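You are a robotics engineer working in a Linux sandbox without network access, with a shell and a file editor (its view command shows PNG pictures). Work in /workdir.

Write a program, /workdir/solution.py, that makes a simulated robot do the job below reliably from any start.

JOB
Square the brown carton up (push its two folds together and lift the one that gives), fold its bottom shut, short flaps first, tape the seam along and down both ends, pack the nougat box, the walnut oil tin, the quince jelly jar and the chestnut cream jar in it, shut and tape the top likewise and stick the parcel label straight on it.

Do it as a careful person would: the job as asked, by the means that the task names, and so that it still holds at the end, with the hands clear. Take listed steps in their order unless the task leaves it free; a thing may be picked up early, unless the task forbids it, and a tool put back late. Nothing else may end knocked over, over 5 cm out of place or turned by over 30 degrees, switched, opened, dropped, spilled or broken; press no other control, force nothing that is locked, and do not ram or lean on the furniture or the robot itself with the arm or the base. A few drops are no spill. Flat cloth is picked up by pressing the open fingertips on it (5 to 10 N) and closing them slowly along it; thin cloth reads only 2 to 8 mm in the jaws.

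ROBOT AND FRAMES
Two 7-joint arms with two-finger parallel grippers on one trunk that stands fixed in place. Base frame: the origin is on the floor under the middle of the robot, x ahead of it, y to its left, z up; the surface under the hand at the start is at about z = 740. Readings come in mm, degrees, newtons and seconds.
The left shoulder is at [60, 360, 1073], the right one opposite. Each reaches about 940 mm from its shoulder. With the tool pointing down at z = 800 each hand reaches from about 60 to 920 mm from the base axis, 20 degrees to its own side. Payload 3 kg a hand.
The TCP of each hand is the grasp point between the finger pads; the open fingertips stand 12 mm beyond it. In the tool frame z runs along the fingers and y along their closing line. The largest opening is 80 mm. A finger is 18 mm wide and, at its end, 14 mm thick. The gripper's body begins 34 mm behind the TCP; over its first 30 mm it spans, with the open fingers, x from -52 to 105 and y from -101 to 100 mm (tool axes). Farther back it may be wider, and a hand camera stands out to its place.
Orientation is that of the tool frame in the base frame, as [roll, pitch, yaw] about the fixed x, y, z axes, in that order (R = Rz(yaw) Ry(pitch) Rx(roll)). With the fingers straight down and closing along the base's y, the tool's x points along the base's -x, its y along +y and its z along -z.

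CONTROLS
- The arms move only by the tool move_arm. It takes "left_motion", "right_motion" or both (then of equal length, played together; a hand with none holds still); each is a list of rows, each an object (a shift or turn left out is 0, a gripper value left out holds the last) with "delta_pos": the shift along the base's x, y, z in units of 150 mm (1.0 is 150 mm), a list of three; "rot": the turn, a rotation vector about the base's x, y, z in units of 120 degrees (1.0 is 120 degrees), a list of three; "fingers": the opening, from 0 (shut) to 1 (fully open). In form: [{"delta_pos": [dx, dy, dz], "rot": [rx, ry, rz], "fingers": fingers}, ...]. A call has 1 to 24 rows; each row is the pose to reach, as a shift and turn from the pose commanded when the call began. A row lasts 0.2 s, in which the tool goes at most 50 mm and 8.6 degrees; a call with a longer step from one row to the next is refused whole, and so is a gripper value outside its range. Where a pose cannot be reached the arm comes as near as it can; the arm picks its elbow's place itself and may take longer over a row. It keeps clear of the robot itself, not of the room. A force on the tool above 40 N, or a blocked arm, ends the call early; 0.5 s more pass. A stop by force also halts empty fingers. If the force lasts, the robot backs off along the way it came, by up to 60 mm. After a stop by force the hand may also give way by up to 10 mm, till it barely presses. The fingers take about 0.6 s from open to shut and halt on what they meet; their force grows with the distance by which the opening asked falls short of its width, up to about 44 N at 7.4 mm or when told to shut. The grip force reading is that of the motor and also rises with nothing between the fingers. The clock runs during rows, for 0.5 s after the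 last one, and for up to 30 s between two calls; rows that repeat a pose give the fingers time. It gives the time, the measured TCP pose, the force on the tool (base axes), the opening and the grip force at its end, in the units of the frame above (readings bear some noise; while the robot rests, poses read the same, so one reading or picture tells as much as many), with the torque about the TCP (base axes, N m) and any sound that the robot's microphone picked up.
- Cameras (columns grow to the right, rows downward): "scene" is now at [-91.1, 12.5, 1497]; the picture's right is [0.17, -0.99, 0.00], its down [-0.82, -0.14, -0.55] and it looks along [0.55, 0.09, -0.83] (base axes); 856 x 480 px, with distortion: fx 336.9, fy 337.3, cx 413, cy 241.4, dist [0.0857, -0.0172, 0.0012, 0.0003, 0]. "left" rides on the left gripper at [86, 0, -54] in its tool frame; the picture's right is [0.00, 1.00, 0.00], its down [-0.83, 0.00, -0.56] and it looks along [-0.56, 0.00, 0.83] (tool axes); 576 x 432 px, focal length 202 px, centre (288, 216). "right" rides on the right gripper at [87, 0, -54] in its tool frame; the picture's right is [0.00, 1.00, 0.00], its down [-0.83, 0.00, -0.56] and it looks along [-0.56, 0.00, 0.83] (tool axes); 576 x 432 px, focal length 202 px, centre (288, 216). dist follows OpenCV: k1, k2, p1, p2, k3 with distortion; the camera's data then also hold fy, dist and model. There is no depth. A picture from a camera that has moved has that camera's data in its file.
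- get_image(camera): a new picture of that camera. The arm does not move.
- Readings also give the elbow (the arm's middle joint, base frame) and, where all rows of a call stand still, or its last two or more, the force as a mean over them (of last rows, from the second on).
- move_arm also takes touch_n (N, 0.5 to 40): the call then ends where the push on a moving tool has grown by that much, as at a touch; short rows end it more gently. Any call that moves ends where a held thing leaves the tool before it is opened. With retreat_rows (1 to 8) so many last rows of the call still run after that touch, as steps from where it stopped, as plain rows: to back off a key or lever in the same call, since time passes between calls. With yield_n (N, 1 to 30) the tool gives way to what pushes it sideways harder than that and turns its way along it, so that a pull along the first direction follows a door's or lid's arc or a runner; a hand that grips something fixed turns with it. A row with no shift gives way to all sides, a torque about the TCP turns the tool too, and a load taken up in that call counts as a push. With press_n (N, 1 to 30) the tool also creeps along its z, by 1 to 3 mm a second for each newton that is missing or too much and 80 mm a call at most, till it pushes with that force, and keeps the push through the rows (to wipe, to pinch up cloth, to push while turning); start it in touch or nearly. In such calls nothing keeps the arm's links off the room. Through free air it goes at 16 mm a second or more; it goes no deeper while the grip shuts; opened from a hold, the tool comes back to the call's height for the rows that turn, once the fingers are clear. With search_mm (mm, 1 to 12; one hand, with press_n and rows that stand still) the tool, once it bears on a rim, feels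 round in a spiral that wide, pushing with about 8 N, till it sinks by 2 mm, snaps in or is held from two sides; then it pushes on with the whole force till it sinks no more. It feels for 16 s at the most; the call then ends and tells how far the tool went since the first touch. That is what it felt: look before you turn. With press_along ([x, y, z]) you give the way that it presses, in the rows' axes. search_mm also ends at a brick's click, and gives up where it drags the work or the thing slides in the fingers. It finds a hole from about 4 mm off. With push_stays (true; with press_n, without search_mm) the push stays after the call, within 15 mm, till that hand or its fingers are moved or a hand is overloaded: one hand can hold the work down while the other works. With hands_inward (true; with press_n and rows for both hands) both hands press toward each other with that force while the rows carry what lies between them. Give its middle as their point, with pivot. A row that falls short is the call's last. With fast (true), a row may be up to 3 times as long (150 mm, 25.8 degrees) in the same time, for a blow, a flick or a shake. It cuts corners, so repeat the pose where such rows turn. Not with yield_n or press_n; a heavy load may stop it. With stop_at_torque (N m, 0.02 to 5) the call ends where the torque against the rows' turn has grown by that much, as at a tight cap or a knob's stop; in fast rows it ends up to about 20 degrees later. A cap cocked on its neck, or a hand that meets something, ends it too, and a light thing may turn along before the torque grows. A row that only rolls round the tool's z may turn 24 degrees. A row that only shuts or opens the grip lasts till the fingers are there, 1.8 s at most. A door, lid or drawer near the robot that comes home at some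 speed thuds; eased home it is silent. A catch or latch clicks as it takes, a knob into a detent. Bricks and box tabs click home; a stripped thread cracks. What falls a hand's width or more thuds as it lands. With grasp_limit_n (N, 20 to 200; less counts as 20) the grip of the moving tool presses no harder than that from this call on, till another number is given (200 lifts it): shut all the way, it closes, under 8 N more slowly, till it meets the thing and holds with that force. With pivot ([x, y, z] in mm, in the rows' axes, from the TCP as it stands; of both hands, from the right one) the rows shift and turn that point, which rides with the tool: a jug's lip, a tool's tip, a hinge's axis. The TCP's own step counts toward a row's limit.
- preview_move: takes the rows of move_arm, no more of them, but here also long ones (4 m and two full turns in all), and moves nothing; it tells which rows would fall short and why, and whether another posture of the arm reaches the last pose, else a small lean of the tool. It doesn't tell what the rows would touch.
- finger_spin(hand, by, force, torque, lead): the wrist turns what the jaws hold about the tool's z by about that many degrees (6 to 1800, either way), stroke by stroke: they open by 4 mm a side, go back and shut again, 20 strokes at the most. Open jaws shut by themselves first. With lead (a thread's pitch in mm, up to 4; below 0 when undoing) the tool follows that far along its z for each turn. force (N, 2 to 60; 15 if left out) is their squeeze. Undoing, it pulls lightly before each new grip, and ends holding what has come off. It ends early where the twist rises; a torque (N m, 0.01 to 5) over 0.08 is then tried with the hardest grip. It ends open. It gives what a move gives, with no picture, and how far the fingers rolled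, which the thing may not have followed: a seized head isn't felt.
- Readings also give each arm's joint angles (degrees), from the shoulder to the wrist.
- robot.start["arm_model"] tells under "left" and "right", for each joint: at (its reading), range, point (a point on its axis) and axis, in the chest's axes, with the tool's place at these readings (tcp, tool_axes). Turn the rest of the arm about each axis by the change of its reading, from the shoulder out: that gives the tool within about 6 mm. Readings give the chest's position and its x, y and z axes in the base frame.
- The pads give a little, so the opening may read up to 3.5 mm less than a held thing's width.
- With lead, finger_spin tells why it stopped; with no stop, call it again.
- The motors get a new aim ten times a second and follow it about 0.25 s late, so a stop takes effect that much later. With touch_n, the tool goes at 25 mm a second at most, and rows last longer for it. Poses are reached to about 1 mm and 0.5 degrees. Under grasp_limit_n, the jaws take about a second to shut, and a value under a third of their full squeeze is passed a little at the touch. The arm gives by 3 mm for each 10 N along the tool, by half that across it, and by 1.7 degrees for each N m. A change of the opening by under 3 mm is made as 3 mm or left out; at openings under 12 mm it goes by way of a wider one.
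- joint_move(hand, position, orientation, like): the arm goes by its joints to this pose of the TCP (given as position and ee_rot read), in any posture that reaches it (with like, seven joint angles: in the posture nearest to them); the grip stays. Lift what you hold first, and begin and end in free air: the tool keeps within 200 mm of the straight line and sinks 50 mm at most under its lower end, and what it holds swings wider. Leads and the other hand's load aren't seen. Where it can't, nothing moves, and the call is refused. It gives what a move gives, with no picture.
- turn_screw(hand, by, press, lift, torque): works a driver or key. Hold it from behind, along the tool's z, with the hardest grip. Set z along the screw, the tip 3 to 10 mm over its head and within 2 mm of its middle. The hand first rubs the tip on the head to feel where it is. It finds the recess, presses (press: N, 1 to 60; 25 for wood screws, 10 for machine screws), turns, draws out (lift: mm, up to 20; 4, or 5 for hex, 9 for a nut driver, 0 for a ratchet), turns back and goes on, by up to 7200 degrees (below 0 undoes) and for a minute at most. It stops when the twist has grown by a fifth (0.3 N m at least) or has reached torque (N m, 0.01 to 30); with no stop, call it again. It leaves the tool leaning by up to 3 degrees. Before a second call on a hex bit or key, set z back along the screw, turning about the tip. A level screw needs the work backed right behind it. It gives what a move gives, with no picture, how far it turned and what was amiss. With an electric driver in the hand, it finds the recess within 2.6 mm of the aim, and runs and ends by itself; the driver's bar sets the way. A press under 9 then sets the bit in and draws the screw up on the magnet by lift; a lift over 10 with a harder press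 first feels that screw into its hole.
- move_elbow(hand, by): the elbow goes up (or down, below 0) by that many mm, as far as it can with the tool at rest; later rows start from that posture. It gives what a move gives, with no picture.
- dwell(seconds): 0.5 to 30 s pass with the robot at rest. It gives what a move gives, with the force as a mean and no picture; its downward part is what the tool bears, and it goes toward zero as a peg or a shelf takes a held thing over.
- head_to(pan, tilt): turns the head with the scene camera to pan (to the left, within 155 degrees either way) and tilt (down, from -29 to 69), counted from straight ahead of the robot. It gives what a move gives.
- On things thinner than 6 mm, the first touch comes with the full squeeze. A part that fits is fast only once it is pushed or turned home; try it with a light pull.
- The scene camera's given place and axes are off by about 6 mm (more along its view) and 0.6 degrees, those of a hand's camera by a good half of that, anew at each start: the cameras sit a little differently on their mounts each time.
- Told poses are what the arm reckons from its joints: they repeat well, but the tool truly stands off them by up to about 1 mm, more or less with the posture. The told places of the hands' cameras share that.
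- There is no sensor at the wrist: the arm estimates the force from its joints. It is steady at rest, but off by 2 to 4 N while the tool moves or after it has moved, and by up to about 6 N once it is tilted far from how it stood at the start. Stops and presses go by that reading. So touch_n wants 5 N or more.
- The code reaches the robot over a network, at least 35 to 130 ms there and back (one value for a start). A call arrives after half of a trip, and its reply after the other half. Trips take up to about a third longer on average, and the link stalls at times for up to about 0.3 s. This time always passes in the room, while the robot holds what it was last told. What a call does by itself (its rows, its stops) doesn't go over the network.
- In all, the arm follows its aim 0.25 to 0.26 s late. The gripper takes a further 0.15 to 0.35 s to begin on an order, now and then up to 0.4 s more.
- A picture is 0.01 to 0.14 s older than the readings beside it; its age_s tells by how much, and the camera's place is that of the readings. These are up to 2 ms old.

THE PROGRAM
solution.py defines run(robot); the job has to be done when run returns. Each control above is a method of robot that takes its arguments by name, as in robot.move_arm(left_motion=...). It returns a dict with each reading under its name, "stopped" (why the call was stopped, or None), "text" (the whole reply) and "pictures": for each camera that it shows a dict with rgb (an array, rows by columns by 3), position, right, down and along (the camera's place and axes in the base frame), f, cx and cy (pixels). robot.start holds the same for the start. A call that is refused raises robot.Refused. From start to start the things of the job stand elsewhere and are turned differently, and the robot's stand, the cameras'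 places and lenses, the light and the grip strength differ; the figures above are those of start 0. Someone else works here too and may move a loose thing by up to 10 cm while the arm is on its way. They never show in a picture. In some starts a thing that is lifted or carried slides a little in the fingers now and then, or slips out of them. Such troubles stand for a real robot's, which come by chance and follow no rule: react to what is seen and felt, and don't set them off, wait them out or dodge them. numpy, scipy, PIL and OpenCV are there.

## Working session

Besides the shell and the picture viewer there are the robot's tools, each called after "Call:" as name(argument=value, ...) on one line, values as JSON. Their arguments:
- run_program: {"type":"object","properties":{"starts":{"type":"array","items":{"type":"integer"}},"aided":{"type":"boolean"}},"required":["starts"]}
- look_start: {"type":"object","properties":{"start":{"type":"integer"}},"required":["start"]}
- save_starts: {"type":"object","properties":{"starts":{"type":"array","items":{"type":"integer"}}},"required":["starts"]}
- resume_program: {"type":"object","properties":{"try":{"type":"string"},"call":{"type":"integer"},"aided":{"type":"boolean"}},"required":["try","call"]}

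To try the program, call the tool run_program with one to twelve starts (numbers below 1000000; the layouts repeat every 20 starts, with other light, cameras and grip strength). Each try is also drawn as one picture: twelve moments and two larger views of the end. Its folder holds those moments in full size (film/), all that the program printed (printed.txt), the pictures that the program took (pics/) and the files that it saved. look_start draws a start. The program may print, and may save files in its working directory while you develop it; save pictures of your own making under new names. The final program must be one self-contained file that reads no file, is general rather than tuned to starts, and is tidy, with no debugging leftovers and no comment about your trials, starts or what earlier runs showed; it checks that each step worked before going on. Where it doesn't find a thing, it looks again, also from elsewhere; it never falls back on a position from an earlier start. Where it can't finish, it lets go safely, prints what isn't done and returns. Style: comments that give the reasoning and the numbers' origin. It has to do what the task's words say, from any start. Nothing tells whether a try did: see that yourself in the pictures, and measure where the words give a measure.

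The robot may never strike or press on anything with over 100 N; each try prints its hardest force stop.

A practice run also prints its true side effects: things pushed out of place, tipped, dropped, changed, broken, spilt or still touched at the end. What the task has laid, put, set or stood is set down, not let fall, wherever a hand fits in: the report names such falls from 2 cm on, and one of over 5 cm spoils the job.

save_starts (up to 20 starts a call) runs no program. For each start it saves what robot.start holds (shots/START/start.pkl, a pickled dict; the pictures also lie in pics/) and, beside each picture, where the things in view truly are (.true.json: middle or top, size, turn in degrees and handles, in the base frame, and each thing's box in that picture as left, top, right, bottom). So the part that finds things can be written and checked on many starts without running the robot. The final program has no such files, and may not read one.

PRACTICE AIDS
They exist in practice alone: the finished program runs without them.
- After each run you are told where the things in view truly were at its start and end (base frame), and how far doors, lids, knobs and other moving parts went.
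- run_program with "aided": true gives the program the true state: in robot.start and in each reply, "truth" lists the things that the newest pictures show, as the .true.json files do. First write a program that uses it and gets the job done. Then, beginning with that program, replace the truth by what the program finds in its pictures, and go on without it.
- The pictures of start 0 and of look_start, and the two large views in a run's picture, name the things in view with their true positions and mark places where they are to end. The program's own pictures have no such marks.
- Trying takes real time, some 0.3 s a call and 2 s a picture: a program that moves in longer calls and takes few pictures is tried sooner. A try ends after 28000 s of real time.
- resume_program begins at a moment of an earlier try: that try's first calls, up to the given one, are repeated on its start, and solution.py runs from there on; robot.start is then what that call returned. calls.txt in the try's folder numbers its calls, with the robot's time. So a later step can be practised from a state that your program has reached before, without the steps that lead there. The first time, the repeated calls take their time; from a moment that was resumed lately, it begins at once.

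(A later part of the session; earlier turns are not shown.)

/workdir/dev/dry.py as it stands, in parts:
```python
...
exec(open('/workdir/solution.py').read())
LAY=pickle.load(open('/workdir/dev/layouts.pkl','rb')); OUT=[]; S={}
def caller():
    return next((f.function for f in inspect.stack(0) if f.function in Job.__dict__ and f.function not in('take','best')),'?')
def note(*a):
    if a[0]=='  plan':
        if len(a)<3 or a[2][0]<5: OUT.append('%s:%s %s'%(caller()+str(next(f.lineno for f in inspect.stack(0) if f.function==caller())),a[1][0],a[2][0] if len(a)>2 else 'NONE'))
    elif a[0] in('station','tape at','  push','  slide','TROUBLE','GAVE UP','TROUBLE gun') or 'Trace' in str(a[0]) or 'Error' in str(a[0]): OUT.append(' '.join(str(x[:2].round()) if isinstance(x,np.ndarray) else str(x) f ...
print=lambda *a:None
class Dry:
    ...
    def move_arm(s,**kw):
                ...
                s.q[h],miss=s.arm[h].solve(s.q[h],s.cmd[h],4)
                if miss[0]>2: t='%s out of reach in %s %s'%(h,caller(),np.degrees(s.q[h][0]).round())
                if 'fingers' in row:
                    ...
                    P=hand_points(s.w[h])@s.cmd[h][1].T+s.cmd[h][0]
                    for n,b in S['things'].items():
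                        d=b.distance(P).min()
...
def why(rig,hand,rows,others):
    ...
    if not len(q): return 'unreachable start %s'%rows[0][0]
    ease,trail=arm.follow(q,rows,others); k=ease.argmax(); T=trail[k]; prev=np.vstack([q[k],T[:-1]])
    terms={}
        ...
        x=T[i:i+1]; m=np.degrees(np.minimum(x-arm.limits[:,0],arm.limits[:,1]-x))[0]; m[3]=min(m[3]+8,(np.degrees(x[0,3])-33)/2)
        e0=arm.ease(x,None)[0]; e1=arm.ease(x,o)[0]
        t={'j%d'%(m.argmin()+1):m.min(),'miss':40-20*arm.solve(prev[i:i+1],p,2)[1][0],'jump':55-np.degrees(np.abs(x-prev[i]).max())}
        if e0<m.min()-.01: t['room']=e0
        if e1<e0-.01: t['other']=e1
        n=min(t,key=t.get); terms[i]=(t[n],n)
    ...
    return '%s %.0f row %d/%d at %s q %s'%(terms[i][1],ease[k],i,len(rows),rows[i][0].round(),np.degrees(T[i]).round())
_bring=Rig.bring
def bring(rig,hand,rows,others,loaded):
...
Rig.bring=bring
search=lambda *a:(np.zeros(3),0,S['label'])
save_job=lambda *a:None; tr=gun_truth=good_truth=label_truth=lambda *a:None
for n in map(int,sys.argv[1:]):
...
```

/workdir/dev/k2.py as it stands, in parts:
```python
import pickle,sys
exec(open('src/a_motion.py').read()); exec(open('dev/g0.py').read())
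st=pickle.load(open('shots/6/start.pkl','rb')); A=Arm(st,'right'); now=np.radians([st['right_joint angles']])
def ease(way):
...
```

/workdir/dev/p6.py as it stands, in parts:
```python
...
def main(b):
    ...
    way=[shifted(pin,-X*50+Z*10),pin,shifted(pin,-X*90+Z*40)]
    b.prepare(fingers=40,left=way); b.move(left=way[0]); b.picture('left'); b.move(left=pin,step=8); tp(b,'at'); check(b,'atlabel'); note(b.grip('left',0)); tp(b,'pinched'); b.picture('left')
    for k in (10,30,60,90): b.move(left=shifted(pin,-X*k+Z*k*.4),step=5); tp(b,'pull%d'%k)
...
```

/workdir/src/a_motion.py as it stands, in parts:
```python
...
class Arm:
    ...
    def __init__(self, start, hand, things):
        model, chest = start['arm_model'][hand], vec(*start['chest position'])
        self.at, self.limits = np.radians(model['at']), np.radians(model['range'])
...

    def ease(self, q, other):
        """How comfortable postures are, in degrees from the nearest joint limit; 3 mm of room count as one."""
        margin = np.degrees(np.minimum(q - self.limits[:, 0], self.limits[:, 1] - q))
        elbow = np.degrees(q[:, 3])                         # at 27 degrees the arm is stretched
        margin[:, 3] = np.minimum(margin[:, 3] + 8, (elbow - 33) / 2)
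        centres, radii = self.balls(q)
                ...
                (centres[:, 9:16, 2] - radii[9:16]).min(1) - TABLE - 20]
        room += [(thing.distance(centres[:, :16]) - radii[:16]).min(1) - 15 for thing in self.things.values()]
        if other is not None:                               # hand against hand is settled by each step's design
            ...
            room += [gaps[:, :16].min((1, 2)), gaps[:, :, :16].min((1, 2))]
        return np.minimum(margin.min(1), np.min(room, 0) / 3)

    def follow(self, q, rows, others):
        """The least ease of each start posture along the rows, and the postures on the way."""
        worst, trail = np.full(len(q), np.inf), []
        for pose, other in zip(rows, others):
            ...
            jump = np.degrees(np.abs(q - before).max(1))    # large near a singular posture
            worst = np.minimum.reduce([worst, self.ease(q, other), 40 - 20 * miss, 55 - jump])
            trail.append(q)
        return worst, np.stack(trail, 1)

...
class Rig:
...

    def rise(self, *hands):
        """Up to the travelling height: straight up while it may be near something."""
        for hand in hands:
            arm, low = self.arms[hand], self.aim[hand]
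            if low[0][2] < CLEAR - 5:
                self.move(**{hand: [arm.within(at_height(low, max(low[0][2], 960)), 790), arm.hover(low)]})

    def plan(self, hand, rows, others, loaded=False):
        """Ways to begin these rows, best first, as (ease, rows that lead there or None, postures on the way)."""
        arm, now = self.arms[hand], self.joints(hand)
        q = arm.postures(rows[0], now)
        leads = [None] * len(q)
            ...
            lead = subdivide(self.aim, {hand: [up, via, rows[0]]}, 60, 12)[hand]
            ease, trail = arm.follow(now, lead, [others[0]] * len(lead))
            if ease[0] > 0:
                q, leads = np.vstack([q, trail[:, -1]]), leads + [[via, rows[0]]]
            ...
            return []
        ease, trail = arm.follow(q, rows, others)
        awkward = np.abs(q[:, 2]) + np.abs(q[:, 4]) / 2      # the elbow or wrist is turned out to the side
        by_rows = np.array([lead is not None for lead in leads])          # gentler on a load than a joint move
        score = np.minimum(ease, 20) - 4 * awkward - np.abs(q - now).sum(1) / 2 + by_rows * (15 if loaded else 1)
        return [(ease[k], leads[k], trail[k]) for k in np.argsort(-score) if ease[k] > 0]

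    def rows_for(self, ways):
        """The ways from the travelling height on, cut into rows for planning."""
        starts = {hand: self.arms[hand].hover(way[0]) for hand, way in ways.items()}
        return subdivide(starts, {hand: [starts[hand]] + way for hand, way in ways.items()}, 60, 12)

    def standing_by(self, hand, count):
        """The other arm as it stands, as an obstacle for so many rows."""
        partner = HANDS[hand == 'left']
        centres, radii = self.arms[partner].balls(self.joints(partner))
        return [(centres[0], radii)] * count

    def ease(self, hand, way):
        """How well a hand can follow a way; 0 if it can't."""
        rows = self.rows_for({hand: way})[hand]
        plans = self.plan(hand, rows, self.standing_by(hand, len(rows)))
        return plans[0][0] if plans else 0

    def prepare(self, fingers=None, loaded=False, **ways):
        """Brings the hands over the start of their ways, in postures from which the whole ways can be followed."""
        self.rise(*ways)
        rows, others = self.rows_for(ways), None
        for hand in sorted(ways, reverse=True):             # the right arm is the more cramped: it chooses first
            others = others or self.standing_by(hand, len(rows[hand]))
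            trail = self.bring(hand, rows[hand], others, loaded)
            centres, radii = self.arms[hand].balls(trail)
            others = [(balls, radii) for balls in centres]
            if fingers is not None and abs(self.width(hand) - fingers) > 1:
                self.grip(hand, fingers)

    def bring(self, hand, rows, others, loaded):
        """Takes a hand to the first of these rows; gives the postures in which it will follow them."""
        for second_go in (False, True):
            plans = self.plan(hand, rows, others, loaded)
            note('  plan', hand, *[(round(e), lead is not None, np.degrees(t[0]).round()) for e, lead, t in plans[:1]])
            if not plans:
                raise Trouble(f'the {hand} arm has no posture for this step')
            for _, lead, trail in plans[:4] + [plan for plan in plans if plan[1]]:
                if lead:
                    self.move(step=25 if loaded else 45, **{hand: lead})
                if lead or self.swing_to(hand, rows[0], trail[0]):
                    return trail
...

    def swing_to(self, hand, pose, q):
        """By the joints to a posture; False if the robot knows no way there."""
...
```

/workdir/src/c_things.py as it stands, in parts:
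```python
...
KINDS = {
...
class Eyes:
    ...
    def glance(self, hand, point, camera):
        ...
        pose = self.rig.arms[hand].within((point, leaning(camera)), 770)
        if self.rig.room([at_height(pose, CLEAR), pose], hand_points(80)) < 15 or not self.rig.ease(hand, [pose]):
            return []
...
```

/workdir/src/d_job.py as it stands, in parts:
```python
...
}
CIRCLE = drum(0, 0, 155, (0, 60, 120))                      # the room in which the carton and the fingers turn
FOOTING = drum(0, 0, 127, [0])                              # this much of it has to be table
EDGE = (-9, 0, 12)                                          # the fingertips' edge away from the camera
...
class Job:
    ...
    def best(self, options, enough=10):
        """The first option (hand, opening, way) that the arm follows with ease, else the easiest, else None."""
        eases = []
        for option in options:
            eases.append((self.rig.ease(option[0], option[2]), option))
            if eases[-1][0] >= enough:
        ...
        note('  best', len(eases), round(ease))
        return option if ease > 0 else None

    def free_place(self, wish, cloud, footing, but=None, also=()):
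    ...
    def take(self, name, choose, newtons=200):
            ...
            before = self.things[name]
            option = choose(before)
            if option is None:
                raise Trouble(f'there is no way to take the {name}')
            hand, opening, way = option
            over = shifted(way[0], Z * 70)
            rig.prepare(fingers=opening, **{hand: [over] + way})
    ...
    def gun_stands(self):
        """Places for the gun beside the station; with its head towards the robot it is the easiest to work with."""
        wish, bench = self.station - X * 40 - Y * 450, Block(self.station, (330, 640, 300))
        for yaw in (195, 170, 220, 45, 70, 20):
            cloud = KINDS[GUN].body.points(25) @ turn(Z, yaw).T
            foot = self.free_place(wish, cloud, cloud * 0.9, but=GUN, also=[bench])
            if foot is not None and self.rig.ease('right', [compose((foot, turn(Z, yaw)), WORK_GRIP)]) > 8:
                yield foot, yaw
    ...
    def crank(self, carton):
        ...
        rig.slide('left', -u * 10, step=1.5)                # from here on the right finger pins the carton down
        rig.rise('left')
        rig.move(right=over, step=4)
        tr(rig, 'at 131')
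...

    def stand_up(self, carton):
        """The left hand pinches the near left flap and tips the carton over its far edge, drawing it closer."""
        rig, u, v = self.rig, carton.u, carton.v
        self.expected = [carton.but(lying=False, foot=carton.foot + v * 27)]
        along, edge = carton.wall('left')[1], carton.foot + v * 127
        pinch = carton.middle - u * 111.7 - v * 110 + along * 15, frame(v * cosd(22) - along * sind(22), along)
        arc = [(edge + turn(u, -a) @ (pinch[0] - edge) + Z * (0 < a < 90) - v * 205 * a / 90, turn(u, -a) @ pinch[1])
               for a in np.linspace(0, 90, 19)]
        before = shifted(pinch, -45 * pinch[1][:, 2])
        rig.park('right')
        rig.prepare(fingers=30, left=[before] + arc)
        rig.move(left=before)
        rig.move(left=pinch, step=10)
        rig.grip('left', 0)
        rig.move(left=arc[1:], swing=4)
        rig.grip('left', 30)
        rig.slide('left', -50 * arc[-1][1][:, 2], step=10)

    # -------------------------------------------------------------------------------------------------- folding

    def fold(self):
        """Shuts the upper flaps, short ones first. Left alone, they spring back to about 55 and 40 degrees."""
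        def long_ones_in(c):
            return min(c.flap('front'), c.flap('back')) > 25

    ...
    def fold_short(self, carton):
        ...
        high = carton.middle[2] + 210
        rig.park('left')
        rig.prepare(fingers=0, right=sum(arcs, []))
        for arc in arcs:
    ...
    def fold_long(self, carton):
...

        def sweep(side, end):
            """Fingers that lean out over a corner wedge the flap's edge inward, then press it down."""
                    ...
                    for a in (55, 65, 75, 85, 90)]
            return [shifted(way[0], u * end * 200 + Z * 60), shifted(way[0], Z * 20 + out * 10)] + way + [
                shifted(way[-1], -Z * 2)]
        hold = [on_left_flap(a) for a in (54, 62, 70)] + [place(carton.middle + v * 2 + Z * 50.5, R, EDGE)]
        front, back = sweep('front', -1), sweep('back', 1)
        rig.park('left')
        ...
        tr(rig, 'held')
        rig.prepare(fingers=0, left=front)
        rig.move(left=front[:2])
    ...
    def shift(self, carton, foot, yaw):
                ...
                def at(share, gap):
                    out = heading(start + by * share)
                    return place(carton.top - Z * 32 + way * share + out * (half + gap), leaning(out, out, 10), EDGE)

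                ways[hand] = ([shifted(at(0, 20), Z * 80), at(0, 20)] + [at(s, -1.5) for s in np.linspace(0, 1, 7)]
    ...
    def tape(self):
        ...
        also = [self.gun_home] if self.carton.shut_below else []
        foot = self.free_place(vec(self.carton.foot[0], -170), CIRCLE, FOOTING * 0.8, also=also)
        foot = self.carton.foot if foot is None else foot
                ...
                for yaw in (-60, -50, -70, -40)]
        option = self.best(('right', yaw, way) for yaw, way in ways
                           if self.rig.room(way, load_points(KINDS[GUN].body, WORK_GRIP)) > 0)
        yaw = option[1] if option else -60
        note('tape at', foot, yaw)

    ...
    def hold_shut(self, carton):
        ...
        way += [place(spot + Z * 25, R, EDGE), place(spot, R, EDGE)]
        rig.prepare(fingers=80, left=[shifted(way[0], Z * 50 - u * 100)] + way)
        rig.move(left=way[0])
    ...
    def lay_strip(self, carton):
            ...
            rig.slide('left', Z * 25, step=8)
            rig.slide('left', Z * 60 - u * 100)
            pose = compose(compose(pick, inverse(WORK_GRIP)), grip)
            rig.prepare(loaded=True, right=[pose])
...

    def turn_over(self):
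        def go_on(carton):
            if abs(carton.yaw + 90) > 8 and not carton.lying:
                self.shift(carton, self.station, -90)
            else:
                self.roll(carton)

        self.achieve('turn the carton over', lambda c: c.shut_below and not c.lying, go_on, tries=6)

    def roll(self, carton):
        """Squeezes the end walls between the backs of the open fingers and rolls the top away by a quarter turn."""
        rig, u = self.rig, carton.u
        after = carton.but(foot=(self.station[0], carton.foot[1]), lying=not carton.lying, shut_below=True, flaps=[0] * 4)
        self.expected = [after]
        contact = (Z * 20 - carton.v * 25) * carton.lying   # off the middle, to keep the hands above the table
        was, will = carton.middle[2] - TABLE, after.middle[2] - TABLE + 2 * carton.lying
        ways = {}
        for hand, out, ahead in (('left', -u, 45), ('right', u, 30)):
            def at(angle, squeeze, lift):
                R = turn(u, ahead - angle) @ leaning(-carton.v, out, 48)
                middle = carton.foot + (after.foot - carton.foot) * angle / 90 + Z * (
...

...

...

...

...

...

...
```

```bash
cd /workdir && python3 - <<'E'
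import pickle,numpy as np
s=pickle.load(open('shots/6/start.pkl','rb')); m=s['arm_model']['right']
print(np.round(np.array(m['point'])-m['tcp'])); print(m['range'])
p='src/a_motion.py'; t=open(p).read()
t=t.replace("room += [(thing.distance(centres[:, :16]) - radii[:16]).min(1) - 15 for thing in self.things.values()]","room += [(thing.distance(centres[:, :14]) - radii[:14]).min(1) for thing in self.things.values()]")
open(p,'w').write(t)
p='src/d_job.py'; s=open(p).read()
a=s.index('    def stand_up('); b=s.index('    # -------------------------------------------------------------------------------------------------- folding')
s=s[:a]+'''    def stand_up(self, carton):
        """A hand pinches a near short flap and tips the carton over its far edge, drawing it closer."""
        rig, u, v = self.rig, carton.u, carton.v
        self.expected = [carton.but(lying=False, foot=carton.foot + v * 27)]
        along, edge = carton.wall('left')[1], carton.foot + v * 127

        def option(hand, pitch):
            p = carton.middle + u * (111.7 if hand == 'right' else -111.7) - v * 110 + along * (15 if pitch < 30 else 5)
            R = frame(v * cosd(pitch) - along * sind(pitch), along)
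            return hand, 30, [(p - 45 * R[:, 2], R)] + [
                (edge + turn(u, -a) @ (p - edge) + Z * (0 < a < 90) - v * 205 * a / 90, turn(u, -a) @ R)
                for a in np.linspace(0, 90, 19)]

        rig.park(*HANDS)
        hand, opening, way = self.best(option(hand, pitch) for hand in HANDS for pitch in (22, 42))
        rig.prepare(fingers=opening, **{hand: way})
        rig.move(**{hand: way[0]})
        rig.move(step=10, **{hand: way[1]})
        rig.grip(hand, 0)
        rig.move(swing=4, **{hand: way[2:]})
        rig.grip(hand, opening)
        rig.slide(hand, -50 * way[-1][1][:, 2], step=10)

'''+s[b:]
s=s.replace('''        """The first option (hand, opening, way) that the arm follows with ease, else the easiest, else None."""''','''        """The first option (hand, a number, way) that the arm follows with ease, else the easiest."""''')
s=s.replace('''        return option if ease > 0 else None
''','''        if ease <= 0:
            raise Trouble('neither arm finds a way')
        return option
''')
s=s.replace('''            option = choose(before)
            if option is None:
                raise Trouble(f'there is no way to take the {name}')
            hand, opening, way = option
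''','''            hand, opening, way = choose(before)
''')
s=s.replace('''        option = self.best(('right', yaw, way) for yaw, way in ways
                           if self.rig.room(way, load_points(KINDS[GUN].body, WORK_GRIP)) > 0)
        yaw = option[1] if option else -60
''','''        self.rig.park('left')
        yaw = self.best(('right', yaw, way) for yaw, way in ways
                        if self.rig.room(way, load_points(KINDS[GUN].body, WORK_GRIP), GUN) > 0)[1]
''')
s=s.replace('''        option = self.best(self.stowing_ways(carton, name, self.things[name]))
        if (option is None or rig.ease(option[0], option[2]) < 6) and self.push_left(carton):
            return
        rig.park(*(hand for hand in HANDS if option is None or hand != option[0]))
''','''        rig.park(*HANDS)
        ways = self.stowing_ways(carton, name, self.things[name])
        if not any(rig.ease(hand, way) > 6 for hand, _, way in ways) and self.push_left(carton):
            return
''')
s=s.replace('''        option = self.best((hand, 0, way) for hand in HANDS for way in ways
                           if rig.room(way, hand_points(0), name, [carton.block()]) > 3)
        if option is None:
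            raise Trouble(f'there is no way to the {name}')
        hand, _, way = option
''','''        hand, _, way = self.best((hand, 0, way) for hand in HANDS for way in ways
                                 if rig.room(way, hand_points(0), name, [carton.block()]) > 3)
''')
s=s.replace('''        if not self.grips(carton, name, self.things[name]):
            return self.slide_clear(carton, name)
        rig.park(*HANDS)
''','''        rig.park(*HANDS)
        if not self.grips(carton, name, self.things[name]):
            return self.slide_clear(carton, name)
''')
s=s.replace("        rig.park('left')\n        rig.prepare(fingers=80, right=poses)","        rig.prepare(fingers=80, right=poses)")
s=s.replace("def sweep(side, end):","def sweep(side, end, aside):").replace("shifted(way[0], u * end * 200 + Z * 60)","shifted(way[0], u * end * aside + Z * 60)").replace("sweep('front', -1), sweep('back', 1)","sweep('front', -1, 200), sweep('back', 1, 50)")
s=s.replace("CIRCLE = drum(0, 0, 155, (0, 60, 120))                      #","CIRCLE = np.vstack([drum(0, 0, 140, [0]), drum(0, 0, 210, [120])])  #")
open(p,'w').write(s)
E
WHY=1 dev/dd 6 19 1 0 | awk '!s[$0]++'
```

```text
[[-518.  -99.  -12.]
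 [-518.  -99.  -12.]
 [-540. -101.  304.]
 [-459.  -86.  310.]
 [ -86.  -16.  207.]
 [ -86.  -16.  207.]
 [   0.    0.  100.]]
[[-164.0, 164.0], [-99.0, 99.0], [-164.0, 164.0], [6.0, 174.0], [-164.0, 164.0], [-33.0, 179.0], [-209.0, 119.0]]
6 (33s): station [ 500. -270.] table; TROUBLE gun right out of reach in set_gun_down [ 23.  -5. -60. 113.  -5.  70. 119.]; 
   WHY fold_long left other 3 row 20/21 at [ 476. -211.  933.] q [-89. -35. 144. 111.  47.  11. -23.]
; fold_long1284:l 3; tape at [ 500. -170.] -60; TROUBLE tape the seam left out of reach in lay_strip [  13.  -10.   35.  146.   31.   21. -209.]; GAVE UP could not tape the seam | HITS {}
1 (33s): station [ 380. -310.] table; TROUBLE gun right out of reach in set_gun_down [-19. -14. -29. 123.  -7.  69. 119.]; 
   WHY stand_up left other 5 row 1/25 at [ 210. -225. 1074.] q [ 27.  57.  91. 102. -93. 121. -67.]
; 
   WHY fold_long left other 3 row 20/21 at [ 356. -251.  933.] q [-66. -37. 133. 116.  47.  11.  -9.]
; fold_long1284:l 3; tape at [ 380. -190.] -50; 
   WHY shift left other -3 row 0/22 at [ 277. -153. 1130.] q [-22.  29. 103. 114. -39.  72.  74.]
; shift1317:l NONE; TROUBLE tape the seam the left arm has no posture for this step; GAVE UP could not tape the seam | HITS {}
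19 (41s): station [ 630. -310.] table; gun [ 640. -790.] -140; 
   WHY stand_up right room 2 row 6/25 at [ 493. -442.  821.] q [  67.  -77. -117.  147. -152.   25. -104.]
; stand_up1216:r 2; 
   WHY fold_long left other 3 row 20/21 at [ 606. -251.  933.] q [ 18.  55.  41.  79. -60.  31.  37.]
; fold_long1284:l 3; 
   WHY fold_long right miss -1612 row 1/19 at [ 697. -454. 1095.] q [-164.  -58.  109.   49.   64.  130. -163.]
; fold_long1290:r NONE; TROUBLE fold the long flaps the right arm has no posture for this step; tape at [ 630. -170.] -60; 
   WHY roll left room 4 row 20/21 at [ 627. -131.  797.] q [-136.  -71.  151.   61.   90.   88.   14.]
; roll1442:l 4;   slide [-40.   0.]; GAVE UP could not pack the nougat box | HITS {'roll/quin': -9}
0 (31s): station [ 460. -200.] table; gun [ 420. -650.] -165; 
   WHY fold_long left other 3 row 20/21 at [ 436. -141.  933.] q [-86. -23. 146. 127.  51.   2. -30.]
; fold_long1284:l 3; tape at [ 460. -170.] -60; TROUBLE tape the seam left out of reach in lay_strip [  19.  -15.   34.  150.   33.   20. -209.]; GAVE UP could not tape the seam | HITS {}
```

```bash
cd /workdir && python3 - <<'E'
p='src/a_motion.py'; t=open(p).read()
a=t.index('    def rows_for('); b=t.index('    def swing_to(')
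t=t[:a]+'''    def rows_for(self, ways):
        """The ways from the travelling height down and up again, cut into rows for planning."""
        ways = {hand: [self.arms[hand].hover(way[0])] + way + [self.arms[hand].hover(way[-1])]
                for hand, way in ways.items()}
        return subdivide({hand: way[0] for hand, way in ways.items()}, ways, 60, 12)

    def standing_by(self, hand, count):
        """The other arm as it stands, as an obstacle for so many rows."""
        partner = HANDS[hand == 'left']
        return self.arms[partner].obstacle(self.joints(partner)) * count

    def choices(self, rows, loaded=False):
        """Each hand's plans for its rows, best first. Of two, the right arm chooses one that suits the left too."""
        hand = max(rows)
        plans = self.plan(hand, rows[hand], self.standing_by(hand, len(rows[hand])), loaded)
        if len(rows) == 1 or not plans:
            return {hand: plans}
        pairs = []
        for plan in plans[:8]:
            left = self.plan('left', rows['left'], self.arms['right'].obstacle(plan[2]))
            pairs.append((min(plan[0], left[0][0] if left else 0), [plan], left))
            if pairs[-1][0] > 5:
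                break
        _, right, left = max(pairs, key=lambda pair: pair[0])
        return {'right': right + plans, 'left': left}

    def ease(self, **ways):
        """How well the hands can follow these ways; 0 if they can't."""
        return min(plans[0][0] if plans else 0 for plans in self.choices(self.rows_for(ways)).values())

    def prepare(self, fingers=None, loaded=False, **ways):
        """Brings the hands over the start of their ways, in postures from which the whole ways can be followed."""
        self.rise(*ways)
        rows = self.rows_for(ways)
        for hand, plans in self.choices(rows, loaded).items():
            note('  plan', hand, *[(round(e), lead is not None, np.degrees(t[0]).round()) for e, lead, t in plans[:1]])
            if not plans:
                raise Trouble(f'the {hand} arm has no posture for this step')
            self.bring(hand, rows[hand][0], plans, loaded)
            if fingers is not None and abs(self.width(hand) - fingers) > 1:
                self.grip(hand, fingers)

    def bring(self, hand, pose, plans, loaded):
        """Takes a hand to a pose by the first of these plans that the robot accepts."""
        for _, lead, trail in plans[:4] + [plan for plan in plans if plan[1]]:
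            if lead:
                return self.move(step=25 if loaded else 45, **{hand: lead})
            if self.swing_to(hand, pose, trail[0]):
                return None
        arm = self.arms[hand]                               # from the posture of rest the joints find their way
        self.swing_to(hand, PARKED[hand], arm.solve(arm.at[None], PARKED[hand], 25)[0][0])
        if not any(self.swing_to(hand, pose, trail[0]) for _, _, trail in plans[:6]):
            raise Trouble(f'the {hand} arm finds no way to this step')

'''+t[b:]
t=t.replace('''    def ease(self, q, other):''','''    def obstacle(self, q):
        """The arm in these postures, as the other arm's obstacle."""
        centres, radii = self.balls(q)
        return [(balls, radii) for balls in centres]

    def ease(self, q, other):''')
open(p,'w').write(t)
p='src/c_things.py'; t=open(p).read()
t=t.replace("self.rig.ease(hand, [pose])","self.rig.ease(**{hand: [pose]})"); open(p,'w').write(t)
p='src/d_job.py'; s=open(p).read()
s=s.replace("self.rig.ease(option[0], option[2])","self.rig.ease(**{option[0]: option[2]})").replace("self.rig.ease('right', [compose((foot, turn(Z, yaw)), WORK_GRIP)])","self.rig.ease(right=[compose((foot, turn(Z, yaw)), WORK_GRIP)])").replace("rig.ease(hand, way) > 6","rig.ease(**{hand: way}) > 6")
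s=s.replace("FOOTING = drum(0, 0, 127, [0]) ","FOOTING = drum(0, 0, 105, [0]) ").replace("FOOTING * 0.8","FOOTING * 0.9")
s=s.replace("            rig.slide('left', Z * 60 - u * 100)\n","            rig.rise('left')\n")
s=s.replace("left=[shifted(way[0], Z * 50 - u * 100)] + way)","left=way)")
open(p,'w').write(s)
p='dev/dry.py'; s=open(p).read()
a=s.index('_bring=Rig.bring'); b=s.index('search=lambda')
s=s[:a]+'''_prep=Rig.prepare
def prep(rig,fingers=None,loaded=False,**ways):
    if os.environ.get('WHY'):
        rig.rise(*ways); rows=rig.rows_for(ways); C=rig.choices(rows,loaded)
        for h,p in C.items():
            if not p or p[0][0]<3: OUT.append('\\n   WHY %s %s %s\\n'%(caller(),h,why(rig,h,rows[h],rig.arms['right'].obstacle(C['right'][0][2]) if h=='left' and len(C)>1 else rig.standing_by(h,len(rows[h])))))
    return _prep(rig,fingers,loaded,**ways)
Rig.prepare=prep
def feel(rig,hand,d,n,far): rig.slide(hand,d*far*.7); return far*.7
Rig.feel=feel
'''+s[b:]
s=s.replace("p[2][0]<5","p[2][0]<3").replace("a[2][0]<5","a[2][0]<3")
s=s.replace("                    for n,b in S['things'].items():","                    if os.environ.get('EXT') and 'job' in S and S['job'].station is not None:\n                        Q=(P-S['job'].station)[P[:,2]<825]\n                        if len(Q): E=S.setdefault('ext',{}).setdefault(caller(),[999,-999,999,-999]); E[:]=min(E[0],Q[:,0].min()),max(E[1],Q[:,0].max()),min(E[2],Q[:,1].min()),max(E[3],Q[:,1].max())\n                    for n,b in S['things'].items():")
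s=s.replace("save_job=lambda *a:None;","save_job=lambda j,k:S.update(job=j);")
s+="    if os.environ.get('EXT'): sys.stdout.write(str({k:np.round(v) for k,v in S['ext'].items()})+'\\n')\n"
open(p,'w').write(s)
E
EXT=1 WHY=1 dev/dd 6 19 1 0 | awk '!s[$0]++'
```

```text
6 (70s): station [ 500. -270.] table; gun [ 460. -720.] -165; 
   WHY fold_long left other -6 row 24/25 at [ 476. -211. 1130.] q [-60. -34. 104. 104.  45.  38. -17.]
; fold_long1297:l NONE; TROUBLE fold the long flaps the left arm has no posture for this step; tape at [ 500. -170.] -60; 
   WHY fold_long left other -4 row 25/27 at [ 476. -193. 1076.] q [-62. -32. 110. 111.  48.  30. -22.]
; 
   WHY stick_label left room 34 row 0/13 at [ 457. -170. 1130.] q [-48. -48.  85. 115.  85.  47.  33.]
; stick_label1656:l 2; 
   WHY stick_label right other -20 row 6/13 at [ 474. -199.  883.] q [-68.  35.  78. 144. -17.  39. -95.]
; stick_label1662:r NONE; TROUBLE stick the label on the right arm has no posture for this step; GAVE UP could not stick the label on | HITS {}
{'prise': array([-128.,   74., -386.,  246.]), 'achieve': array([ -78.,   65., -325.,  325.]), 'crank': array([-132.,   74., -369.,  263.]), 'stand_up': array([-273., -126.,  -13.,  126.]), 'lay_strip': array([ -40.,   76., -523., -315.]), 'set_gun_down': array([ -40.,   76., -523., -315.]), 'roll': array([-133.,   88., -325.,  325.]), 'stow': array([-149.,   97., -101.,  598.]), 'fold_short': array([-17.,   0., -48.,  48.]), 'shift': array([-162.,  162., -153.,  260.]), 'stick_label': array([-156.,   64.,  360.,  400.])}
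1 (50s): station [ 380. -310.] table; gun [ 350. -760.] -165; 
   WHY fold_long left other -7 row 24/25 at [ 356. -251. 1130.] q [-51. -18. 112. 112.   9.  30.  15.]
; fold_long1297:l NONE; TROUBLE fold the long flaps the left arm has no posture for this step; tape at [ 380. -190.] -50; 
   WHY roll left miss -284 row 5/26 at [ 403. -131.  843.] q [-51. -65. 114. 131. 164.  45. -74.]
; roll1455:l NONE; TROUBLE turn the carton over the left arm has no posture for this step; 
   WHY roll left j7 -765 row 0/27 at [ 378. -131. 1130.] q [ -43.   46.  103.  134. -118.   28.  119.]
   WHY achieve right miss -2422 row 3/38 at [ 425. -554. 1002.] q [-118.   99.  110.  137.  -67.  105.  -67.]
; achieve970:r NONE; TROUBLE bend the long flaps the right arm has no posture for this step; TROUBLE pack the nougat box there is no room to take the nougat box; GAVE UP could not pack the nougat box | HITS {}
{'prise': array([-128.,   74., -386.,  246.]), 'achieve': array([-156.,   65., -325.,  325.]), 'crank': array([-132.,   74., -369.,  263.]), 'stand_up': array([-273., -122.,  -13.,  126.]), 'lay_strip': array([ -40.,   86., -523., -315.]), 'set_gun_down': array([-179.,   86., -567., -315.]), 'roll': array([-133.,   88., -325.,  325.]), 'stow': array([-149.,   97., -101.,  598.]), 'fold_short': array([-17.,   0., -48.,  48.]), 'shift': array([-162.,  162., -153.,  260.]), 'stick_label': array([-156.,   64.,  360.,  400.]), 'move_gun': array([-237.,  -72., -474., -269.]), 'drag': array([-252.,  -46., -216.,   97.])}
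19 (77s): station [ 610. -310.] table; gun [ 640. -790.] -140; TROUBLE stand the carton up neither arm finds a way; 
   WHY fold_long left other -8 row 23/25 at [ 586. -251. 1081.] q [-86. -54. 112.  79.  63.  48. -25.]
; fold_long1297:l NONE; TROUBLE fold the long flaps the left arm has no posture for this step; tape at [ 610. -170.] -60;   slide [-40.   0.];   push 100; 
   WHY fold_long left miss -2 row 3/27 at [493.  73. 982.] q [ 54.  -3. -15. 148.  46.   3. -51.]
   WHY stick_label right other -20 row 6/13 at [ 584. -199.  883.] q [-51.  44.  65. 121. -21.  49. -96.]
; stick_label1662:r NONE; TROUBLE stick the label on the right arm has no posture for this step; GAVE UP could not stick the label on | HITS {'roll/quin': -12, 'achieve/quin': -1}
{'prise': array([-128.,   74., -386.,  246.]), 'achieve': array([ -78.,   65., -325.,  325.]), 'crank': array([-132.,   74., -369.,  263.]), 'lay_strip': array([ -22.,  146., -524., -338.]), 'set_gun_down': array([ -22.,  146., -524., -338.]), 'roll': array([-133.,   88., -325.,  325.]), 'slide_clear': array([-42.,  38., 401., 603.]), 'push_left': array([-101.,  101., -277.,  -14.]), 'stow': array([-125.,  172.,   -1.,  566.]), 'fold_short': array([-17.,   0.,  52., 148.]), 'shift': array([-162.,  162.,  -53.,  300.]), 'stick_label': array([-123.,   98.,  449.,  509.])}
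0 (74s): station [ 460. -200.] table; gun [ 420. -650.] -165; 
   WHY fold_long left other 2 row 24/25 at [ 436. -141. 1130.] q [-15.  -5.  68. 124.  -1.  25.  10.]
; fold_long1297:l 2; tape at [ 460. -170.] -60; 
   WHY roll left room 1 row 19/26 at [437. -21. 796.] q [-118.  -43.  145.  119.   90.   84.  -12.]
; roll1455:l 1; 
   WHY roll left room 2 row 20/27 at [457. -21. 797.] q [-116.  -47.  141.  116.   91.   88.  -11.]
;   slide [ 20. -40.]; 
   WHY achieve right miss -392 row 20/33 at [ 298. -244.  890.] q [ -37.  -85.   79.  174.   91.   94. -124.]
; achieve970:r NONE; TROUBLE bend the long flaps the right arm has no posture for this step; 
   WHY fold_long left other 2 row 25/27 at [ 436. -123. 1076.] q [ -1.  -1.  53. 131. -11.  17.  17.]
   WHY stick_label right other -20 row 6/13 at [ 434. -199.  883.] q [ 106.  -20.  -93.  151.    7.   35. -112.]
; stick_label1662:r NONE; TROUBLE stick the label on the right arm has no posture for this step; GAVE UP could not stick the label on | HITS {'roll/labe': -35, 'achieve/labe': -14, 'shift/leaf': -23}
{'prise': array([-128.,   74., -386.,  246.]), 'achieve': array([-186.,   65., -325.,  325.]), 'crank': array([-132.,   74., -369.,  263.]), 'lay_strip': array([ -40.,  146., -524., -315.]), 'set_gun_down': array([-219.,  146., -524., -212.]), 'roll': array([-133.,   88., -325.,  325.]), 'slide_clear': array([-220.,   38.,  164.,  603.]), 'push_left': array([-101.,  101., -277.,  -14.]), 'stow': array([-287.,  172., -101.,  566.]), 'fold_short': array([-17.,   0., -48., 148.]), 'shift': array([-162.,  162., -153.,  300.]), 'stick_label': array([-239.,   98.,  268.,  509.]), 'move_gun': array([-346., -181., -231.,  -26.]), 'drag': array([-298., -125.,  -66.,  280.]), 'stand_up': array([-273., -126.,  -13.,  126.])}
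```

```bash
cd /workdir && python3 - <<'E'
p='src/a_motion.py'; t=open(p).read()
t=t.replace('''        """The ways from the travelling height down and up again, cut into rows for planning."""
        ways = {hand: [self.arms[hand].hover(way[0])] + way + [self.arms[hand].hover(way[-1])]
                for hand, way in ways.items()}
''','''        """The ways from the travelling height on, cut into rows for planning."""
        ways = {hand: [self.arms[hand].hover(way[0])] + way for hand, way in ways.items()}
''')
t=t.replace('''        """How comfortable postures are, in degrees from the nearest joint limit; 3 mm of room count as one."""''','''        """How comfortable postures are: in degrees from the nearest joint limit, and in room (3 mm count as one)."""''')
t=t.replace("        return np.minimum(margin.min(1), np.min(room, 0) / 3)","        return margin.min(1), np.min(room, 0) / 3")
t=t.replace('''        """The least ease of each start posture along the rows, and the postures on the way."""
        worst, trail = np.full(len(q), np.inf), []''','''        """The least ease (in joints, in room) of each start posture along the rows, and the postures on the way."""
        joints, room, trail = np.full(len(q), np.inf), np.full(len(q), np.inf), []''')
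t=t.replace('''            worst = np.minimum.reduce([worst, self.ease(q, other), 40 - 20 * miss, 55 - jump])
            trail.append(q)
        return worst, np.stack(trail, 1)''','''            margin, gap = self.ease(q, other)
            joints, room = np.minimum.reduce([joints, margin, 40 - 20 * miss, 55 - jump]), np.minimum(room, gap)
            trail.append(q)
        return joints, room, np.stack(trail, 1)''')
t=t.replace('''            ease, trail = arm.follow(now, lead, [others[0]] * len(lead))
            if ease[0] > 0:''','''            joints, room, trail = arm.follow(now, lead, [others[0]] * len(lead))
            if min(joints[0], room[0]) > 0:''')
t=t.replace('''        ease, trail = arm.follow(q, rows, others)
''','''        joints, room, trail = arm.follow(q, rows, others)
        ease = np.minimum(joints, room)
''')
t=t.replace("        score = np.minimum(ease, 20) - 4 * awkward - np.abs(q - now).sum(1) / 2 + by_rows * (15 if loaded else 1)",
"        score = (np.minimum(joints, 20) + np.minimum(room, 12) - 4 * awkward - np.abs(q - now).sum(1) / 2\n                 + by_rows * (12 if loaded else 1))")
a=t.index('    def rise('); b=t.index('    def plan(')
t=t[:a]+'''    def rise(self, *hands):
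        """Up to the travelling height: straight up at first; higher up the wrist may turn away from its limit."""
        for hand in hands:
            arm, low = self.arms[hand], self.aim[hand]
            if low[0][2] < CLEAR - 5:
                free, (p, R) = arm.within(at_height(low, max(low[0][2], 940)), 790), arm.hover(low)
                ways = [subdivide(self.aim, {hand: [free, (p, turn(Z, a) @ R)]}, 45, 8)[hand] for a in (0, 25, -25)]
                self.move(**{hand: max(ways, key=lambda way: min(
                    3, arm.follow(self.joints(hand), way, [None] * len(way))[0][0]))})

'''+t[b:]
open(p,'w').write(t)

p='src/d_job.py'; s=open(p).read()
# stand up: camera either way
s=s.replace("        def option(hand, pitch):","        def option(hand, pitch, camera):").replace("R = frame(v * cosd(pitch) - along * sind(pitch), along)","R = frame(v * cosd(pitch) - along * sind(pitch), along * camera)")
s=s.replace("self.best(option(hand, pitch) for hand in HANDS for pitch in (22, 42))","self.best(option(hand, pitch, camera) for hand in HANDS\n                                       for pitch, camera in ((22, 1), (42, 1), (22, -1)))")
s=s.replace("rig.prepare(fingers=0, left=front)","rig.prepare(fingers=0, left=front[:11])")
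s=s.replace("right=[start, shifted(start, -u * 190 - Z * 100)]","right=[start, shifted(start, -u * 112 - Z * 100)]")
s=s.replace('''                    out = heading(start + by * share)
                    return place(carton.top - Z * 32 + way * share + out * (half + gap), leaning(out, out, 10), EDGE)
''','''                    out = heading(start + by * share)       # over a shut top the far camera keeps off the leaflet
                    R = leaning(-out if hand == 'right' and min(carton.flaps) > 75 else out, out, 10)
                    return place(carton.top - Z * 32 + way * share + out * (half + gap), R, tip(R, 0, -out))
''')
# roll
a=s.index('    def turn_over('); b=s.index('    # -------------------------------------------------------------------------------------------------- packing')
s=s[:a]+'''    def turn_over(self):
        foot = self.rolling_place()

        def go_on(carton):
            if not carton.lying and (abs(carton.yaw + 90) > 8 or abs(carton.foot[1] - foot[1]) > 15):
                self.shift(carton, foot, -90)
            else:
                self.roll(carton, foot[0])

        self.achieve('turn the carton over', lambda c: c.shut_below and not c.lying, go_on, tries=7)

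    def rolling_place(self):
        """The hands lie low and wide as they turn the carton over, so that needs more room than the station has."""
        carton = Carton((0, 0), -90, lying=True)
        way = self.rolling_way(carton, carton.but(lying=False, shut_below=True), 'left', 45)
        cloud = np.vstack([hand_points(80) @ R.T + p - carton.foot for p, R in way[::2]])
        foot = self.free_place(self.station, np.vstack([cloud[::3] + Y * 12, CIRCLE]), FOOTING, but=GUN)
        return self.station if foot is None else foot

    @staticmethod
    def rolling_way(carton, after, hand, ahead):
        """A finger's back presses on an end wall; at 48 degrees the hand's body clears the carton."""
        u, out = carton.u, carton.u * (1 if hand == 'right' else -1)
        contact = (Z * 20 - carton.v * 25) * carton.lying   # off the middle, to keep the hands above the table
        was, will = carton.middle[2] - TABLE, after.middle[2] - TABLE + 2 * carton.lying

        def at(angle, squeeze, lift):
            R = turn(u, ahead - angle) @ leaning(-carton.v, out, 48)
            middle = carton.foot + (after.foot - carton.foot) * angle / 90 + Z * (
                was * cosd(angle) + will * sind(angle) + lift)
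            return place(middle + turn(u, -angle) @ contact + out * (113.5 - squeeze), R, tip(R, 80, -out))

        return ([at(0, -20, 0), at(0, -3, 0), at(0, 5, 0)] + [at(a, 5, 5) for a in range(0, 91, 10)]
                + [at(90, 5, 0), at(90, -20, 0)])

    def roll(self, carton, x):
        """Squeezes the end walls between both hands and rolls the top away by a quarter turn, ending at this x."""
        rig = self.rig
        after = carton.but(foot=(x, carton.foot[1]), lying=not carton.lying, shut_below=True, flaps=[0] * 4)
        self.expected = [after]
        ways = {hand: self.best(((hand, ahead, self.rolling_way(carton, after, hand, ahead)) for ahead in aheads), 5)[2]
                for hand, aheads in (('left', (45, 35, 25, 55)), ('right', (30, 20, 40, 50)))}
        rig.prepare(fingers=80, **ways)
        for first, last, step in ((0, 1, 45), (1, 2, 8), (2, 4, 2), (4, 13, 12), (13, 14, 3), (14, 15, 6)):
            rig.move(step=step, swing=5, **{hand: poses[first:last] for hand, poses in ways.items()})

'''+s[b:]
s=s.replace('''        wish, bench = self.station - X * 40 - Y * 450, Block(self.station, (330, 640, 300))
''','''        bench = Block(self.rolling_place(), (330, 660, 300))
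        wish = bench.centre - X * 40 - Y * 450
''')
a=s.index('    def set_long_flaps('); b=s.index('    def pack(')
s=s[:a]+'''    def set_long_flaps(self, low, high, outward):
        """Brings the long flaps between two angles. They spring back by 20 degrees, or by half of a wide bend."""
        def wrong(carton):
            return [side for side in ('back', 'front') if not low < carton.flap(side) < high]

        def plan(carton, hand):
            """The other hand's hold on a short flap, and this hand's ways along the long ones."""
            end, ways = carton.u * (1 if hand == 'right' else -1), []
            R = leaning(end, end, 15)
            for side in wrong(carton):
                out, angle = carton.wall(side)[2], carton.flap(side)
                if angle >= high:                           # the fingertips push on its inner face
                    way = [place(carton.on_flap(side, a, 58, 0) + end * 50 + Z * 2, R, tip(R, 0, out - Z))
                           for a in np.linspace(angle + 16, outward, 12)]
                else:                                       # the fingers' back pushes on its free edge
                    way = [place(carton.on_flap(side, a) + end * 50 - Z * 14, R, tip(R, 0, -out - Z))
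                           for a in np.linspace(angle, 8, 8)]
                    way.insert(0, shifted(way[0], out * 14))
                ways.append([at_height(way[0], 1000), shifted(way[0], Z * 50)] + way)
            hold = carton.middle - end * 111.7 + Z * 113, leaning(-carton.v, -carton.v, 20 * (hand == 'right'))
            return hold, ways

        def bend(carton):
            rig = self.rig
            self.expected = [carton.but(flaps=np.where([1, 0, 1, 0], outward / 2 + 1, carton.flaps))]
            rig.park(*HANDS)
            hand = self.best(((hand, 0, sum(plan(carton, hand)[1], [])) for hand in HANDS[::-1]), 6)[0]
            holder, (hold, ways) = HANDS[hand == 'left'], plan(carton, hand)
            aside = shifted(ways[0][0], (carton.middle - hold[0]) * (1, 1, 0) * 1.5)
            rig.prepare(fingers=30, **{holder: [hold]})
            rig.move(**{holder: shifted(hold, Z * 40)})
            rig.move(step=10, **{holder: hold})
            rig.grip(holder, 0)
            rig.slide(holder, -Z * 4, step=2)               # pressed down, the carton stays in place
            rig.prepare(fingers=0, **{hand: [aside] + sum(ways, [])})
            for way in ways:
                rig.move(**{hand: way[:2]})
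                rig.move(step=15, **{hand: way[2]})
                rig.move(step=8, **{hand: way[3:]})
                tr(rig, 'bent')
                rig.move(step=15, **{hand: way[-2::-1]})
            rig.move(**{hand: aside})
            rig.move(step=2, **{holder: hold})
            rig.grip(holder, 30)

        self.achieve('bend the long flaps', lambda c: not wrong(c), bend)

'''+s[b:]
open(p,'w').write(s)
p='dev/dry.py'; s=open(p).read()
s=s.replace("ease,trail=arm.follow(q,rows,others);","j,r,trail=arm.follow(q,rows,others); ease=np.minimum(j,r);").replace("e0=arm.ease(x,None)[0]; e1=arm.ease(x,o)[0]","e0=arm.ease(x,None)[1][0]; e1=arm.ease(x,o)[1][0]").replace("if e1<e0-.01:","if e1<min(e0,m.min())-.01:")
s=s.replace("    elif a[0] in(","    elif a[0]=='  best' and (a[1]>1 or a[2]<5): OUT.append('%s:best%d=%d'%(caller(),a[1],a[2]))\n    elif a[0] in(")
s=s.replace("f.function in Job.__dict__ and","(f.function in Job.__dict__ or f.function=='bend') and")
open(p,'w').write(s)
E
WHY=1 dev/dd 6 19 1 0 | awk '!s[$0]++'
```

```text
6 (73s): station [ 500. -270.] table; gun [ 460. -720.] -165; tape at [ 500. -170.] -60; roll:best4=5; stow:best14=20; gun [ 514. -526.] 10 | HITS {}
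1 (45s): station [ 380. -310.] table; gun [ 350. -830.] -165; stand_up:best6=5; tape:best3=10; tape at [ 380. -190.] -50; roll:best2=8; roll:best3=6; bend:best2=14; TROUBLE pack the nougat box there is no room to take the nougat box; GAVE UP could not pack the nougat box | HITS {}
19 (81s): station [ 610. -310.] table; gun [ 650. -790.] 20; stand_up:best6=9; tape at [ 610. -170.] -60; roll:best4=5;   slide [-40.   0.];   push 130; stow:best2=12; stow:best5=16; stow:best13=24; stow:best13=12; tape at [ 620. -170.] -60; gun [ 698. -604.] 13 | HITS {'roll/quin': 0}
0 (55s): station [ 460. -200.] table; gun [ 410. -720.] -165; tape at [ 460. -170.] -60; roll:best2=8; TROUBLE bend the long flaps right out of reach in bend [ -26.  -21.   41.  174.   60.   33. -131.];   slide [ 20. -40.]; stow:best2=17; stow:best2=20; TROUBLE pack the quince jelly jar left out of reach in stow [-112.  -29.  164.   89.    8.   63. -209.]; GAVE UP could not pack the quince jelly jar | HITS {}
```

```bash
cd /workdir && sed -i 's/np.minimum(margin\[:, 3\] + 8,/np.minimum(margin[:, 3] + 3,/' src/a_motion.py && python3 - <<'E'
p='dev/dry.py'; s=open(p).read()
s=s.replace("(h,caller(),np.degrees(s.q[h][0]).round())","(h,[(f.function,f.lineno) for f in inspect.stack(0)[3:6]],np.degrees(s.q[h][0]).round())")
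open(p,'w').write(s)
import pickle,numpy as np
L=pickle.load(open('dev/layouts.pkl','rb'))
print({k:(np.round(v[0][:2]),round(v[1])) for k,v in L[1].items() if k!='table'})
E
WHY=1 dev/dd 0 5 | awk '!s[$0]++'
```

```text
{'flat': (array([ 399., -276.]), -98), 'leaflet': (array([ 663., -262.]), -104), 'label feeder': (array([472., 134.]), -78), 'tape gun': (array([ 401., -617.]), 13), 'nougat box': (array([369., 122.]), 90), 'walnut oil tin': (array([412., -15.]), 83), 'quince jelly jar': (array([268., 227.]), 79), 'chestnut cream jar': (array([279.,  25.]), -78)}
0 (57s): station [ 460. -200.] table; gun [ 410. -720.] -165; tape at [ 460. -170.] -60; roll:best2=8; bend:best2=22;   slide [ 20. -40.]; stow:best2=17; stow:best2=20; TROUBLE pack the quince jelly jar left out of reach in [('move', 288), ('stow', 1589), ('<lambda>', 1535)] [-112.  -29.  164.   89.    8.   63. -209.]; GAVE UP could not pack the quince jelly jar | HITS {}
5 (76s): station [ 470. -350.] table; move_gun:best2=15; gun [ 420. -870.] -165; stand_up:best6=0; TROUBLE stand the carton up neither arm finds a way; tape at [ 470. -230.] -60; roll:best2=8; stow:best4=18; stow:best7=15; stow:best13=19; stow:best14=21; bend:best2=3; tape at [ 460. -190.] -60; gun [ 429. -592.] 26 | HITS {'bend/leaf': -5}
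```

```bash
cd /workdir && sed -n '1586,1592p' solution.py; cat > /tmp/t.py <<'E'
import sys; sys.argv=['x']
exec(open('/workdir/dev/dry.py').read())
d=Dry(6); job,_=boot(d); rig=job.rig; S['things']={}; rig.park(*HANDS)
def option(carton,hand,pitch,camera,gain=205):
    u,v=carton.u,carton.v; along, edge = carton.wall('left')[1], carton.foot + v * 127
    p = carton.middle + u * (111.7 if hand == 'right' else -111.7) - v * 110 + along * (15 if pitch < 30 else 5)
    R = frame(v * cosd(pitch) - along * sind(pitch), along * camera)
    return [(p - 45 * R[:, 2], R)] + [(edge + turn(u, -a) @ (p - edge) + Z * (0 < a < 90) - v * gain * a / 90, turn(u, -a) @ R) for a in np.linspace(0, 90, 19)]
for x,y in ((353,-310),(443,-350),(473,-270),(530,-330),(583,-310),(433,-200)):
    c=Carton((x,y-17),-90,lying=True,skew=77)
    sys.stdout.write('%d %d '%(x,y)+' '.join('%s%d%+d:%d'%(h[0],p,k,rig.ease(**{h:option(c,h,p,k)})) for h in HANDS for p,k in((10,1),(22,1),(42,1),(22,-1),(42,-1)))+'\n')
E
python3 /tmp/t.py
```

```text
            rig.move(step=4, **{hand: way[6]})
        except Trouble:
            if abs(rig.width(hand) - width) < 4:            # still in the hand: back to where it stood
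                rig.move(step=25, **{hand: [at_height(rig.aim[hand], 1000), way[2], way[1], shifted(way[0], Z * 20)]})
                rig.move(step=5, **{hand: way[0]})
            raise
        note('  stowed', rig.force(hand).round(), KNOWN.get(name, {}).get('foot_top_z'))
353 -310 l10+1:0 l22+1:0 l42+1:5 l22-1:0 l42-1:5 r10+1:0 r22+1:0 r42+1:0 r22-1:0 r42-1:0
443 -350 l10+1:8 l22+1:0 l42+1:0 l22-1:0 l42-1:0 r10+1:0 r22+1:0 r42+1:0 r22-1:0 r42-1:0
473 -270 l10+1:11 l22+1:16 l42+1:0 l22-1:11 l42-1:0 r10+1:0 r22+1:0 r42+1:0 r22-1:0 r42-1:0
530 -330 l10+1:0 l22+1:0 l42+1:0 l22-1:0 l42-1:0 r10+1:0 r22+1:0 r42+1:0 r22-1:0 r42-1:0
583 -310 l10+1:0 l22+1:0 l42+1:0 l22-1:0 l42-1:0 r10+1:0 r22+1:0 r42+1:0 r22-1:4 r42-1:8
433 -200 l10+1:11 l22+1:17 l42+1:22 l22-1:11 l42-1:18 r10+1:0 r22+1:0 r42+1:0 r22-1:0 r42-1:0
```

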